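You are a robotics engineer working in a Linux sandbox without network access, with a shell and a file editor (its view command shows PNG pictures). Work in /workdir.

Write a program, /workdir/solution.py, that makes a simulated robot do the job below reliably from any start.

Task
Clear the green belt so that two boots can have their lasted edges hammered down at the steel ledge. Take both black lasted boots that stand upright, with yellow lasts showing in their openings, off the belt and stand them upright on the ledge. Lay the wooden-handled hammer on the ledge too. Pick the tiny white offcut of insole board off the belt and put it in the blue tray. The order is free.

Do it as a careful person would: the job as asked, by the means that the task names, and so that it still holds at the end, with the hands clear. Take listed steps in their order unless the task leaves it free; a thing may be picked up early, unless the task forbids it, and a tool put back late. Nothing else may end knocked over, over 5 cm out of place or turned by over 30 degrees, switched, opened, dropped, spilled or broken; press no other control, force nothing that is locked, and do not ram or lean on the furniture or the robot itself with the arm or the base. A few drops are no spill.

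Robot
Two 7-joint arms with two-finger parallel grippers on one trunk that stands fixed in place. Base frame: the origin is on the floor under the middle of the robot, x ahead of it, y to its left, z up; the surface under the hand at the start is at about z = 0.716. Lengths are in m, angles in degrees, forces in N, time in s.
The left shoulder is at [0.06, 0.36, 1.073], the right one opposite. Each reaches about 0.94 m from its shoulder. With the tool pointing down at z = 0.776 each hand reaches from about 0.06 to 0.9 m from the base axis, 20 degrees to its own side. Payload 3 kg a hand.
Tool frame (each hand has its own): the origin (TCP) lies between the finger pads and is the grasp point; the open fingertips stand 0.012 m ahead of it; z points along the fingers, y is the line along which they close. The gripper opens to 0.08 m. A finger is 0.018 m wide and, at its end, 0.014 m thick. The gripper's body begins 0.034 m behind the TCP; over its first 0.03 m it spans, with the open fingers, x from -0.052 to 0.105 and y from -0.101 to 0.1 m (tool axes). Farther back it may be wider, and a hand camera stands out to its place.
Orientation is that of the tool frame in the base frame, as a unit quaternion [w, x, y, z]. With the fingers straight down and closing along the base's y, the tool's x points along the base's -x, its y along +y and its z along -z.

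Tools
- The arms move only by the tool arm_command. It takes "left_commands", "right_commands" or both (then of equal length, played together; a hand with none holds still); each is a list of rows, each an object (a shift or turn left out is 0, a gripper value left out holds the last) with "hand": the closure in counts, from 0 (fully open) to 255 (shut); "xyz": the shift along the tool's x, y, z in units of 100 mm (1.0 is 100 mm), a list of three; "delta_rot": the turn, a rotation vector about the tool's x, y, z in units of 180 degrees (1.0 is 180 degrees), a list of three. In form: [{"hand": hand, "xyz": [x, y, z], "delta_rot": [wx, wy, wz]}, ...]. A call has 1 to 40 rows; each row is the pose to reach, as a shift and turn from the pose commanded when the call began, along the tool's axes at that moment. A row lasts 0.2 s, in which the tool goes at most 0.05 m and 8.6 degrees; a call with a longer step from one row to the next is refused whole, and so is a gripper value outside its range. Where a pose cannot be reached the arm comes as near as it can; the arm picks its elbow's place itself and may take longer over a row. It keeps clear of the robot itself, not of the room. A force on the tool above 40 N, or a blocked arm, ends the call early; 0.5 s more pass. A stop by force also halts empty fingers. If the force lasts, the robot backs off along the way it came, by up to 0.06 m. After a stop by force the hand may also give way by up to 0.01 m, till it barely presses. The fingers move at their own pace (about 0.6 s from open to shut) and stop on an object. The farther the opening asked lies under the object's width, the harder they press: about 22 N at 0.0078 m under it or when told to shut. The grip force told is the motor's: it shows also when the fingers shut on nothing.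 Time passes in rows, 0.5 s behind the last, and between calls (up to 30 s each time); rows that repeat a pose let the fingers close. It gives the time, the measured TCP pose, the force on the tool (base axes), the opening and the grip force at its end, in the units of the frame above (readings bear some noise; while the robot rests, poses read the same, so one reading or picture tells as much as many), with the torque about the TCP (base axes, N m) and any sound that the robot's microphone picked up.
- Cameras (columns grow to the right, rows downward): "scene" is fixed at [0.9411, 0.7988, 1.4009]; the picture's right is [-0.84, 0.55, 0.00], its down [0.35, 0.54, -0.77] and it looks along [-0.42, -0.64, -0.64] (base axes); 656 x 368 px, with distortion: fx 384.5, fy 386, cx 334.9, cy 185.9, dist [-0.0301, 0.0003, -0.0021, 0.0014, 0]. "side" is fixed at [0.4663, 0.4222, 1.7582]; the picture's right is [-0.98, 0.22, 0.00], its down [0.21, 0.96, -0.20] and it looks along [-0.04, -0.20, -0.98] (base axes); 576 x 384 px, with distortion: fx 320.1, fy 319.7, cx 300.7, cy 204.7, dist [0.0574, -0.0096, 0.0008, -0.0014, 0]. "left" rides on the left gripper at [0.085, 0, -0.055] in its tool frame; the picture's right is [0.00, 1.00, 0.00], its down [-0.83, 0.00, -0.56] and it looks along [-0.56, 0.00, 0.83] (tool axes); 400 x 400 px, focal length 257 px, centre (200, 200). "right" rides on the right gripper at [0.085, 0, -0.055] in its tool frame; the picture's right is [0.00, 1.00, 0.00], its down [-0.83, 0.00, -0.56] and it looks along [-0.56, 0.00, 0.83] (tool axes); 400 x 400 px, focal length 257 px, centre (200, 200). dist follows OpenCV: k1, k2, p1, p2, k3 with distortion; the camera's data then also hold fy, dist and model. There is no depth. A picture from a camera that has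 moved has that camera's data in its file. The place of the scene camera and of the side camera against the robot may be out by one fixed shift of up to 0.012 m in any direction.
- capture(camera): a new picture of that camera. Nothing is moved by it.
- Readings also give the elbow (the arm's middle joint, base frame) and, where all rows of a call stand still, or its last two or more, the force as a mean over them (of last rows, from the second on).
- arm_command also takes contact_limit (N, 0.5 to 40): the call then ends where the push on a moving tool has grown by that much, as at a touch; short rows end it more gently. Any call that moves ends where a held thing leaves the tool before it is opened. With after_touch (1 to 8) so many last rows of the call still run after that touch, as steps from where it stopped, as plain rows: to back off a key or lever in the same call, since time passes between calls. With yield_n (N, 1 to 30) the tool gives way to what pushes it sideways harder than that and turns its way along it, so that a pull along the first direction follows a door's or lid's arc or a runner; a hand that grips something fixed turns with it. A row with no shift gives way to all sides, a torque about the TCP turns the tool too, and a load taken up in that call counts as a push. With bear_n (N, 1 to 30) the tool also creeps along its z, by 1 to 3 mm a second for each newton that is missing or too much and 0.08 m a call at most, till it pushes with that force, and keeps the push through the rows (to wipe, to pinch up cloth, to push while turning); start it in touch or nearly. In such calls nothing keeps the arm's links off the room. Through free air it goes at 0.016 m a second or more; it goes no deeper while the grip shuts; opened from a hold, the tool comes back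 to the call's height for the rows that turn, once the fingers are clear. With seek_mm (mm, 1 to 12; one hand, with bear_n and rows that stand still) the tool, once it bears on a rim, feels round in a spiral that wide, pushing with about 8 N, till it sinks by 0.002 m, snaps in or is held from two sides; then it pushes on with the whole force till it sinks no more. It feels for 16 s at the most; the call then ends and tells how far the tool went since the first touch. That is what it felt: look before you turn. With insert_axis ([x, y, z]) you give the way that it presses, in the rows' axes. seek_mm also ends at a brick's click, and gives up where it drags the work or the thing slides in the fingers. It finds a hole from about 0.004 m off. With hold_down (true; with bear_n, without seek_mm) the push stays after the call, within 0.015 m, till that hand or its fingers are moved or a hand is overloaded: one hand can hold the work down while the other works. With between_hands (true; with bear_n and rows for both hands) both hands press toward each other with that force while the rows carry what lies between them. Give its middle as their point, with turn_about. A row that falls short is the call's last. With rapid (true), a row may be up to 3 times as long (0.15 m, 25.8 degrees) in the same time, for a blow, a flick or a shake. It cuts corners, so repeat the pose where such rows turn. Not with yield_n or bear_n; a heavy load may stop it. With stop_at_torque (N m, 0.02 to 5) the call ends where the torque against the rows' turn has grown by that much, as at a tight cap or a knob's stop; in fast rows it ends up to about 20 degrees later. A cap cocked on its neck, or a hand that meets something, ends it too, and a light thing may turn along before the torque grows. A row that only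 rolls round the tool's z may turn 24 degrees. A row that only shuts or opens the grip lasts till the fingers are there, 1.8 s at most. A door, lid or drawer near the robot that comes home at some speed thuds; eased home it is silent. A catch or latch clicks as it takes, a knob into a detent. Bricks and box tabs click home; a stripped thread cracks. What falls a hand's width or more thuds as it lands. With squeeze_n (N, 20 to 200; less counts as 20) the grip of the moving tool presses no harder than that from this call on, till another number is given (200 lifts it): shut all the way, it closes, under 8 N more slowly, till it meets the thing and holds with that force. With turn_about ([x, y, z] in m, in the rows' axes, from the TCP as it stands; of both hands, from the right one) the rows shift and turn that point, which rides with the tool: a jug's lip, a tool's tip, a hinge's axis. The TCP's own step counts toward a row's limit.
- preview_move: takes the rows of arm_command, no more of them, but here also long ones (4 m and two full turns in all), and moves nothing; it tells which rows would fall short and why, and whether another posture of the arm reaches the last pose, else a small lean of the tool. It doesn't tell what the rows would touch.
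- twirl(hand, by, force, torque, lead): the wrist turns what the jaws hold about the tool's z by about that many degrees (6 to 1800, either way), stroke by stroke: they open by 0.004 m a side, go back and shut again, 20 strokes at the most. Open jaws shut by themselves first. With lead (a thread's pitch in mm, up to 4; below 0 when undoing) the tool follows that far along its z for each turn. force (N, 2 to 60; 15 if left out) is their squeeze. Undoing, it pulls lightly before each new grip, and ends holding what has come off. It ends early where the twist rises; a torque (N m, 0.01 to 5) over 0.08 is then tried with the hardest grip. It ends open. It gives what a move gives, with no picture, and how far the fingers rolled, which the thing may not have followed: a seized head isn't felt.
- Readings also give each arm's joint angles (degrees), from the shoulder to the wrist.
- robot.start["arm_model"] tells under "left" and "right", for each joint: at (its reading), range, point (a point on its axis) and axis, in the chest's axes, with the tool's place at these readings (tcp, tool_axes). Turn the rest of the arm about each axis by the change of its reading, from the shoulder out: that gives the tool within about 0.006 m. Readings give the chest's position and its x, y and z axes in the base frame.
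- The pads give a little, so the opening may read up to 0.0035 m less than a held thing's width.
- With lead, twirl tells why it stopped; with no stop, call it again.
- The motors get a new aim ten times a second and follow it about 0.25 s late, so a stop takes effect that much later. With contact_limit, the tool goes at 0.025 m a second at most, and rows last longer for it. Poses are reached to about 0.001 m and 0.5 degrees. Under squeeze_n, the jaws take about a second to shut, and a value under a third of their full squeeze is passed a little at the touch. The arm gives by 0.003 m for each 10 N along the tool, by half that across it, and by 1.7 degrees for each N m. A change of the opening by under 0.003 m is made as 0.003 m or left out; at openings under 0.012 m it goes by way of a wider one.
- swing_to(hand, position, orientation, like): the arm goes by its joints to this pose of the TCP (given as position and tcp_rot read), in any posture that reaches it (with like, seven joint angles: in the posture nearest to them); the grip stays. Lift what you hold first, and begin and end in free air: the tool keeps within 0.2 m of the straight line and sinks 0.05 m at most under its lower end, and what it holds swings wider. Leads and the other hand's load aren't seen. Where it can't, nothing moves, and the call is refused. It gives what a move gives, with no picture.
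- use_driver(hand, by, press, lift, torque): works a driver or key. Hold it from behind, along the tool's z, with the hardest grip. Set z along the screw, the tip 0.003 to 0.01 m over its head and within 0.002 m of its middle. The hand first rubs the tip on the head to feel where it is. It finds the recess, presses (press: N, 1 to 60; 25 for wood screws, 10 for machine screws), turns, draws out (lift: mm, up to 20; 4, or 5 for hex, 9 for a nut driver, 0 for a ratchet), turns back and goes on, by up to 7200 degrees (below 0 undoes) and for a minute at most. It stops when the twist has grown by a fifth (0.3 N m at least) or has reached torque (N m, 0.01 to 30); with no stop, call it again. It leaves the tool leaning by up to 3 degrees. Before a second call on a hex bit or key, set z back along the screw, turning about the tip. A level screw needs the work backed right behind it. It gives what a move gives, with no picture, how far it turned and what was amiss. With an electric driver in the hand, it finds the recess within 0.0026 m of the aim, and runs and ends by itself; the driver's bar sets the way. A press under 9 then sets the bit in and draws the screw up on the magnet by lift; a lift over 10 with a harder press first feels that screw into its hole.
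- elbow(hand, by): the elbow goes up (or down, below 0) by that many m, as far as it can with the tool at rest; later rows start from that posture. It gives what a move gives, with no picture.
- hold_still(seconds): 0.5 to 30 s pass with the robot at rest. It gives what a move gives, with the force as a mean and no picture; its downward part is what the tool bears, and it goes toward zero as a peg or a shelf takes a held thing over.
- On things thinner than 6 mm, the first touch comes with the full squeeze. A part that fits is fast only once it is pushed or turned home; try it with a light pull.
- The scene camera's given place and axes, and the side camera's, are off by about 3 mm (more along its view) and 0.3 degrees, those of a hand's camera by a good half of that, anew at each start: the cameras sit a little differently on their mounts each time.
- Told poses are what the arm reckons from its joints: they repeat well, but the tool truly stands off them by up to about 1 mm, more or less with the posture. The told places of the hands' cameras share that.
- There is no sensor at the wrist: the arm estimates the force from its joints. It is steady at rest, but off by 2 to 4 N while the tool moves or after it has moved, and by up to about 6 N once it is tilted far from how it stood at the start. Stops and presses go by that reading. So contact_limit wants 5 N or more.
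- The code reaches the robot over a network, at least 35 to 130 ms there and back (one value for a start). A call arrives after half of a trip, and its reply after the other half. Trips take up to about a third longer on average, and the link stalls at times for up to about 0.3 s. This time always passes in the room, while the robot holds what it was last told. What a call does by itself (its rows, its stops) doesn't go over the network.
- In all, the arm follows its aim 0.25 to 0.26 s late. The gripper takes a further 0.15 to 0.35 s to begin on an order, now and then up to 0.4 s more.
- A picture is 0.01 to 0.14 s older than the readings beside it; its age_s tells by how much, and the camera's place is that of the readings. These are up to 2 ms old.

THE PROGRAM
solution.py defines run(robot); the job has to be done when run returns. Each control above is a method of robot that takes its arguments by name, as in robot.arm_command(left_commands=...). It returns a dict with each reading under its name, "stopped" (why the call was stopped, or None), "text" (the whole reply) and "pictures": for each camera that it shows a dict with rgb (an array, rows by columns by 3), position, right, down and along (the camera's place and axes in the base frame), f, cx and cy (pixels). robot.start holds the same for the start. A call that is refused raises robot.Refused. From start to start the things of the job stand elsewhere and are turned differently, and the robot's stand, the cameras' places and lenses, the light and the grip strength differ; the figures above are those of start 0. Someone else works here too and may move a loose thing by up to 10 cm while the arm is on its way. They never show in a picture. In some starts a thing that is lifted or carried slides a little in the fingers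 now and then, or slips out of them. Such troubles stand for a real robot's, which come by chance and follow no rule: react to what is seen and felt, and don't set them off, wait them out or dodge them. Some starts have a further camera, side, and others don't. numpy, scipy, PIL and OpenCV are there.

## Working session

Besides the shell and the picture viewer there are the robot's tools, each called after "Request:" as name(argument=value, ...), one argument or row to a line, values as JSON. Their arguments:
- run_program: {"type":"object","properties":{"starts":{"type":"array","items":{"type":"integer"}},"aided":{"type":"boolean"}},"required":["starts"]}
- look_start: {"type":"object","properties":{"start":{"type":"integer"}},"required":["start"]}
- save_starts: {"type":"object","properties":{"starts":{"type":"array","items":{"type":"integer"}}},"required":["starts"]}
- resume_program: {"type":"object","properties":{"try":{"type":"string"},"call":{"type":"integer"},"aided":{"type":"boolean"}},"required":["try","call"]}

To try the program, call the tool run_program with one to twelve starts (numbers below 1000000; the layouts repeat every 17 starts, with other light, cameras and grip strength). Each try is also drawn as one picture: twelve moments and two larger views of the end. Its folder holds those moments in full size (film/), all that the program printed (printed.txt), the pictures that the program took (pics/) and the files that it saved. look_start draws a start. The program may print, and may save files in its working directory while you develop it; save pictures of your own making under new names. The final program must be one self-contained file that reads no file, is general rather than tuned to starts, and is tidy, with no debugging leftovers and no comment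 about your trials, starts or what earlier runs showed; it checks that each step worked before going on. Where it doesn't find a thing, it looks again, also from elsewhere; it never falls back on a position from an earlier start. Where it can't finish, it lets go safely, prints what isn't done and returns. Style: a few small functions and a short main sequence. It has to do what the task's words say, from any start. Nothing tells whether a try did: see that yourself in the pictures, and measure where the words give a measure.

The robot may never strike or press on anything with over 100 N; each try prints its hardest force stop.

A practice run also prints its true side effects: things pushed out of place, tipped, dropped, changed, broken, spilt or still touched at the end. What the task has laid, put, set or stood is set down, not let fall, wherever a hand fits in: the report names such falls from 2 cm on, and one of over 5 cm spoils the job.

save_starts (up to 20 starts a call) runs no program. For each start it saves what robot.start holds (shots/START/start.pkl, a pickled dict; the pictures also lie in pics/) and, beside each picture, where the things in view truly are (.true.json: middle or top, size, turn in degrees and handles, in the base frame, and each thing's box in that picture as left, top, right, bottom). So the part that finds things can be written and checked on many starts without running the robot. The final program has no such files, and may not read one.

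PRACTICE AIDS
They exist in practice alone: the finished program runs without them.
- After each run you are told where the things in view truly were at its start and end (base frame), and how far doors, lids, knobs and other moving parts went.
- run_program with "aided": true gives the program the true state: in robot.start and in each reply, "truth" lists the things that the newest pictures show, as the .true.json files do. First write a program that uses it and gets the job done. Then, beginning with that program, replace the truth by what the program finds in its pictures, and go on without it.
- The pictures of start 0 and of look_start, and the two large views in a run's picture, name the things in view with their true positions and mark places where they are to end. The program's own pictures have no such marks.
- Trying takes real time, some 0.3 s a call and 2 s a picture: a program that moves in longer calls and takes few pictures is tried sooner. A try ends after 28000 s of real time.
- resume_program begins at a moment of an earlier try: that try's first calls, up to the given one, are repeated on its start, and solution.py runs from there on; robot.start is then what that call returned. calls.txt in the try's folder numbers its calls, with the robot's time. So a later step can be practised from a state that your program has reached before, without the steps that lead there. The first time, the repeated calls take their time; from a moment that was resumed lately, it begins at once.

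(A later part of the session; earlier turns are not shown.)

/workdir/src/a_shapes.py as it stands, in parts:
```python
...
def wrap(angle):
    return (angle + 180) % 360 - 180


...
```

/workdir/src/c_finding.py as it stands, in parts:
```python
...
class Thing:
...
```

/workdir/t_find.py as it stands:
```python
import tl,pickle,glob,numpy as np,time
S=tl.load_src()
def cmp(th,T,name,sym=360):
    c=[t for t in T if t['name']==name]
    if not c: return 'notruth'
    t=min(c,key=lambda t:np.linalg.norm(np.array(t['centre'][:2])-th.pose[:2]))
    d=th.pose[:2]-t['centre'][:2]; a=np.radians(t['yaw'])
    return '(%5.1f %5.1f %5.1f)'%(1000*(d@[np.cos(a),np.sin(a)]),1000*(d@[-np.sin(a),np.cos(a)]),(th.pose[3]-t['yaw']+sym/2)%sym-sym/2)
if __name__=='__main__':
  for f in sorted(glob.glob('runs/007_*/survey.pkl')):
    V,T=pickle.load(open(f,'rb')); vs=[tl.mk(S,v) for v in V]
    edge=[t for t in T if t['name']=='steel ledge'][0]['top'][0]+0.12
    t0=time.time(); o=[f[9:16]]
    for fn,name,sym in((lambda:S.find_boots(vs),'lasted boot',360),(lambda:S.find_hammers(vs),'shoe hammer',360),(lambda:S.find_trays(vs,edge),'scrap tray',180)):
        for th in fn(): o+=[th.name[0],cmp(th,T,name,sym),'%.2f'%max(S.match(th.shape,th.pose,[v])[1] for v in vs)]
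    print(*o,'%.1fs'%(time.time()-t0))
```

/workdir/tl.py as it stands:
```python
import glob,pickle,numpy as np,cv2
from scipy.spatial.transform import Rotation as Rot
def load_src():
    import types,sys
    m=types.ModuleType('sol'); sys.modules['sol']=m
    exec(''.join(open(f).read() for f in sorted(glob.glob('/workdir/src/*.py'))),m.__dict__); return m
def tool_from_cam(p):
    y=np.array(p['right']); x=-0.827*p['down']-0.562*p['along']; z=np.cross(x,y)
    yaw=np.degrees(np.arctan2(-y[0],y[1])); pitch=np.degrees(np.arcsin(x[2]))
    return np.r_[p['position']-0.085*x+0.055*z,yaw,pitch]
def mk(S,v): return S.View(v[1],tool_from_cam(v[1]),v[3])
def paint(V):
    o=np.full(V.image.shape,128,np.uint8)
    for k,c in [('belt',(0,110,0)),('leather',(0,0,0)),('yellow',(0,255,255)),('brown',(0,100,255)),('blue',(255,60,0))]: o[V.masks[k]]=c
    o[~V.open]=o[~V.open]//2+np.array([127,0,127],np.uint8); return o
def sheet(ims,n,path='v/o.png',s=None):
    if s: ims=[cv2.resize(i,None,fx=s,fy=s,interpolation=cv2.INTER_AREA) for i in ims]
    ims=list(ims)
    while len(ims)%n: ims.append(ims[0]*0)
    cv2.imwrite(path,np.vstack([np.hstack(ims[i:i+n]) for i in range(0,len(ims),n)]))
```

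```bash
cd /workdir; cat > t_close.py <<'E'
import tl,pickle,glob,numpy as np,time
from t_find import cmp,S
rng=np.random.default_rng(0)
for f in sorted(glob.glob('runs/006_*/views.pkl')):
    V=pickle.load(open(f,'rb')); print(f)
    for i,v in enumerate(V):
        w=v[0].split()
        if w[0] not in('over','hover','low','at') or 'offcut' in v[0]: continue
        name='lasted boot' if 'boot' in v[0] else 'shoe hammer'; W=tl.mk(S,v); tp=tl.tool_from_cam(v[1])
        c=[t for t in v[2] if t['name']==name]
        if not c: print('  ',i,v[0],'not in view'); continue
        t=min(c,key=lambda t:np.linalg.norm(np.array(t['centre'][:2])-tp[:2]))
        shape=S.BOOT if 'boot' in name else S.HAMMERS[0]
        p=np.r_[S.put([[0,-0.009*('hammer' in name),0]],[*t['centre'][:2],S.BELT_Z,t['yaw']])[0],t['yaw']]
        q,(sc,sh)=S.fit(shape,p+np.r_[rng.normal(0,0.004,2),0,rng.normal(0,2)],[W])
        o=[]
        for d in ([.04,0],[-.04,0],[0,.04]):
            p2=np.r_[S.put([[*d,0]],p)[0],p[3]]; q2,(_,s2)=S.fit(shape,p2,[W]); o.append('%2.0f/%2.0f/%.2f'%(1000*np.linalg.norm(q2[:2]-p2[:2]),abs(q2[3]-p2[3]),s2))
        print('  ',i,w[0],name[-6:],'cam@%s'%('heel' if abs(S.wrap(tp[3]-t['yaw']))<90 else 'toe '),cmp(S.Thing('',shape,q),[t],name),'%.2f'%sh,'| wrong seeds drift',*o)
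E
python t_close.py
```

```text
runs/006_start1/views.pkl
   4 over d boot cam@heel ( -2.2  -3.8  -1.1) 0.94 | wrong seeds drift 41/ 1/0.95 39/ 1/0.95 44/ 1/0.95
   5 hover d boot cam@heel ( -0.6  -3.8  -1.1) 0.96 | wrong seeds drift 44/ 1/0.95 36/ 1/0.95 44/ 1/0.95
   6 low d boot cam@heel ( -4.8  -3.3  -0.9) 0.98 | wrong seeds drift 44/ 1/0.99 36/ 1/0.99 44/ 1/0.99
   7 at d boot cam@heel ( -1.8  -9.9  -4.9) 0.93 | wrong seeds drift 42/ 2/0.91 38/ 2/0.91 41/ 1/0.92
   12 over d boot cam@heel (  0.1  -2.8  -0.8) 0.94 | wrong seeds drift 40/ 1/0.94 40/ 1/0.94 43/ 1/0.94
   13 hover d boot cam@heel (  0.2  -2.4  -1.1) 0.96 | wrong seeds drift 39/ 1/0.96 41/ 1/0.96 43/ 1/0.96
   14 low d boot cam@heel ( -2.9  -0.4   0.2) 0.97 | wrong seeds drift 43/ 0/0.97 37/ 0/0.97 41/ 0/0.97
   15 at d boot cam@heel ( -1.0   1.9   2.1) 0.96 | wrong seeds drift 41/ 3/0.96 39/ 3/0.96 37/ 3/0.97
   20 over hammer cam@toe  ( -0.4  -8.5  -0.8) 0.97 | wrong seeds drift 41/ 0/0.97 39/ 0/0.97 40/ 0/0.97
   21 hover hammer cam@toe  ( -2.9  -8.4  -0.8) 0.87 | wrong seeds drift 43/ 1/0.87 37/ 1/0.87 40/ 1/0.87
   22 low hammer cam@toe  ( -5.1  -8.8  -0.8) 0.80 | wrong seeds drift 45/ 1/0.80 27/ 1/0.36 40/ 1/0.80
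   23 at hammer cam@toe  (-13.7 -11.1   1.2) 0.73 | wrong seeds drift 53/ 1/0.72 27/ 1/0.72 18/ 5/0.47
runs/006_start2/views.pkl
   4 over d boot cam@heel ( -2.6   1.0  -1.4) 0.96 | wrong seeds drift 43/ 1/0.96 37/ 1/0.96 39/ 1/0.96
   5 hover d boot cam@heel ( -1.9   1.1  -1.0) 0.96 | wrong seeds drift 42/ 1/0.96 38/ 1/0.96 39/ 1/0.96
   6 low d boot cam@heel ( -4.8   0.7  -0.6) 0.97 | wrong seeds drift 45/ 1/0.97 35/ 1/0.97 40/ 1/0.97
   7 at d boot cam@heel ( -2.6   1.3  -0.1) 0.94 | wrong seeds drift 42/ 3/0.94 38/ 3/0.94 43/ 3/0.94
   12 over d boot cam@heel ( -0.3   1.4  -1.1) 0.96 | wrong seeds drift 40/ 1/0.96 40/ 1/0.96 39/ 1/0.96
   13 hover d boot cam@heel (  0.8   1.2  -1.1) 0.97 | wrong seeds drift 38/ 1/0.98 42/ 1/0.98 39/ 1/0.98
   14 low d boot cam@heel ( -3.9   1.1  -0.5) 0.97 | wrong seeds drift 42/ 0/0.98 39/ 0/0.98 34/ 3/0.97
   15 at d boot cam@heel ( -2.3   5.2   1.8) 0.97 | wrong seeds drift 43/ 1/0.96 38/ 2/0.97 35/ 2/0.97
   20 over hammer cam@toe  (  2.3  -6.4  -0.8) 0.98 | wrong seeds drift 37/ 1/0.98 43/ 1/0.98 38/ 1/0.98
   21 hover hammer cam@toe  ( -0.1  -6.4  -1.8) 0.90 | wrong seeds drift 40/ 2/0.90 40/ 2/0.90 37/ 2/0.90
   22 low hammer cam@toe  ( -2.9  -6.6  -1.7) 0.83 | wrong seeds drift 43/ 2/0.83 26/ 2/0.37 38/ 2/0.83
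   23 at hammer cam@toe  (-11.3  -5.5  -0.6) 0.75 | wrong seeds drift 52/ 0/0.75 28/ 0/0.75 16/ 3/0.51
   27 over hammer cam@toe  (  3.7  -6.5  -0.7) 0.97 | wrong seeds drift 37/ 1/0.97 43/ 1/0.97 38/ 1/0.97
   28 hover hammer cam@toe  (  0.7  -6.2  -1.3) 0.90 | wrong seeds drift 39/ 2/0.90 40/ 1/0.90 38/ 2/0.90
   29 low hammer cam@toe  ( -1.2  -6.9  -1.8) 0.83 | wrong seeds drift 42/ 2/0.83 24/ 1/0.37 38/ 2/0.83
   30 at hammer cam@toe  ( -9.1  -6.3  -1.1) 0.75 | wrong seeds drift 50/ 1/0.76 30/ 1/0.76 17/ 4/0.51
runs/006_start4/views.pkl
   4 over d boot cam@heel (  1.9   0.9  -1.2) 0.96 | wrong seeds drift 39/ 1/0.96 41/ 1/0.96 39/ 1/0.96
   5 hover d boot cam@heel (  2.7   0.8  -0.9) 0.97 | wrong seeds drift 37/ 1/0.98 43/ 1/0.98 40/ 1/0.98
   6 low d boot cam@heel (  3.7  -0.4   0.2) 0.95 | wrong seeds drift 37/ 0/0.95 43/ 0/0.95 41/ 0/0.95
   7 over d boot cam@heel (  1.8   2.1  -1.4) 0.96 | wrong seeds drift 37/ 1/0.97 43/ 1/0.97 38/ 1/0.97
   8 hover d boot cam@heel (  2.7   1.5  -1.4) 0.97 | wrong seeds drift 36/ 1/0.98 44/ 1/0.98 39/ 1/0.98
   9 low d boot cam@heel ( -0.9   1.3  -0.7) 0.95 | wrong seeds drift 40/ 1/0.95 40/ 1/0.95 39/ 1/0.95
   10 at d boot cam@heel (  2.4   2.3  -0.1) 0.92 | wrong seeds drift 39/ 5/0.92 41/ 5/0.92 35/ 1/0.92
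   14 over d boot cam@heel (  2.0   1.2  -1.1) 0.97 | wrong seeds drift 38/ 1/0.97 42/ 1/0.97 39/ 1/0.97
   15 hover d boot cam@heel (  2.3   0.9  -0.7) 0.97 | wrong seeds drift 37/ 1/0.97 43/ 1/0.97 39/ 1/0.97
   16 low d boot cam@heel (  4.3   0.4  -1.0) 0.99 | wrong seeds drift 36/ 1/0.98 44/ 1/0.98 40/ 1/0.98
   17 at d boot cam@heel (  1.4  -0.3  -1.2) 0.94 | wrong seeds drift 39/ 3/0.94 41/ 3/0.94 35/ 2/0.93
   22 over d boot cam@heel (  0.1   0.8  -1.3) 0.97 | wrong seeds drift 40/ 1/0.97 40/ 1/0.97 39/ 1/0.97
   23 hover d boot cam@heel (  0.4   1.0  -1.4) 0.97 | wrong seeds drift 40/ 1/0.97 40/ 1/0.97 39/ 1/0.97
   24 low d boot cam@heel ( -3.3   3.1   0.5) 0.96 | wrong seeds drift 43/ 1/0.96 37/ 1/0.96 39/ 1/0.96
   25 at d boot cam@heel ( -4.1   4.6   1.6) 0.95 | wrong seeds drift 44/ 1/0.95 36/ 1/0.95 35/ 2/0.96
   30 over hammer cam@toe  (  1.9  -8.9   0.8) 0.97 | wrong seeds drift 38/ 1/0.97 42/ 1/0.97 40/ 1/0.97
   31 hover hammer cam@toe  ( -0.8  -9.0  -0.3) 0.87 | wrong seeds drift 42/ 1/0.87 38/ 1/0.87 40/ 1/0.86
   32 low hammer cam@toe  ( -3.1  -8.5  -0.6) 0.80 | wrong seeds drift 43/ 1/0.80 26/ 0/0.35 40/ 1/0.80
   33 at hammer cam@toe  (-12.3  -8.8   0.2) 0.73 | wrong seeds drift 52/ 0/0.72 28/ 0/0.72 16/ 4/0.49
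runs/006_start9/views.pkl
   4 over d boot cam@heel (  0.4   1.7  -0.9) 0.96 | wrong seeds drift 39/ 1/0.96 41/ 1/0.96 38/ 1/0.96
   5 hover d boot cam@heel (  0.8   2.3  -0.7) 0.96 | wrong seeds drift 38/ 1/0.96 42/ 1/0.96 38/ 1/0.96
   6 low d boot cam@heel ( -2.0   2.3  -0.1) 0.96 | wrong seeds drift 41/ 0/0.97 39/ 0/0.97 38/ 0/0.97
   7 at d boot cam@heel (  2.8   0.5  -1.2) 0.90 | wrong seeds drift 38/ 5/0.89 42/ 6/0.88 36/ 0/0.89
   12 over d boot cam@heel ( -0.7   1.3  -0.6) 0.96 | wrong seeds drift 40/ 1/0.96 40/ 1/0.96 38/ 1/0.96
   13 hover d boot cam@heel ( -3.5   2.8  -0.6) 0.96 | wrong seeds drift 44/ 1/0.96 36/ 1/0.96 38/ 1/0.96
   14 low d boot cam@heel ( -3.2   5.7   2.3) 0.96 | wrong seeds drift 37/ 1/0.97 43/ 1/0.97 35/ 2/0.96
   15 at d boot cam@heel (  0.1   4.4   0.9) 0.97 | wrong seeds drift 42/ 1/0.96 40/ 3/0.97 34/ 1/0.95
   20 over hammer cam@toe  (  0.5  -7.3  -0.6) 0.93 | wrong seeds drift 39/ 1/0.93 41/ 1/0.93 38/ 1/0.93
   21 hover hammer cam@toe  ( -0.3  -7.5  -0.7) 0.89 | wrong seeds drift 40/ 1/0.89 40/ 1/0.89 38/ 1/0.89
   22 low hammer cam@toe  ( -1.8  -7.6  -0.9) 0.84 | wrong seeds drift 41/ 1/0.83 36/ 1/0.33 38/ 1/0.83
   23 at hammer cam@toe  ( -2.4  -7.7  -0.8) 0.81 | wrong seeds drift 42/ 1/0.81 24/ 0/0.37 38/ 1/0.81
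   26 over hammer cam@toe  (  1.1  -6.8  -0.6) 0.94 | wrong seeds drift 39/ 1/0.94 41/ 1/0.94 38/ 1/0.94
   27 hover hammer cam@toe  (  0.5  -6.8  -0.6) 0.94 | wrong seeds drift 39/ 1/0.94 41/ 1/0.94 38/ 1/0.94
   28 low hammer cam@toe  ( -1.4  -8.1  -1.2) 0.81 | wrong seeds drift 42/ 1/0.82 25/ 1/0.36 39/ 1/0.82
   29 at hammer cam@toe  ( -1.6  -7.9  -1.2) 0.81 | wrong seeds drift 42/ 1/0.81 26/ 0/0.35 39/ 1/0.82
   32 over hammer cam@toe  (  0.9  -7.1  -0.8) 0.94 | wrong seeds drift 39/ 1/0.94 41/ 1/0.94 38/ 1/0.94
   33 hover hammer cam@toe  (  0.7  -6.8  -0.4) 0.94 | wrong seeds drift 39/ 1/0.94 41/ 1/0.94 38/ 1/0.94
   34 low hammer cam@toe  ( -1.1  -7.2  -0.7) 0.84 | wrong seeds drift 41/ 1/0.83 35/ 1/0.33 38/ 1/0.84
   35 at hammer cam@toe  ( -1.8  -8.1  -1.4) 0.80 | wrong seeds drift 42/ 1/0.80 18/ 0/0.38 39/ 1/0.80
```

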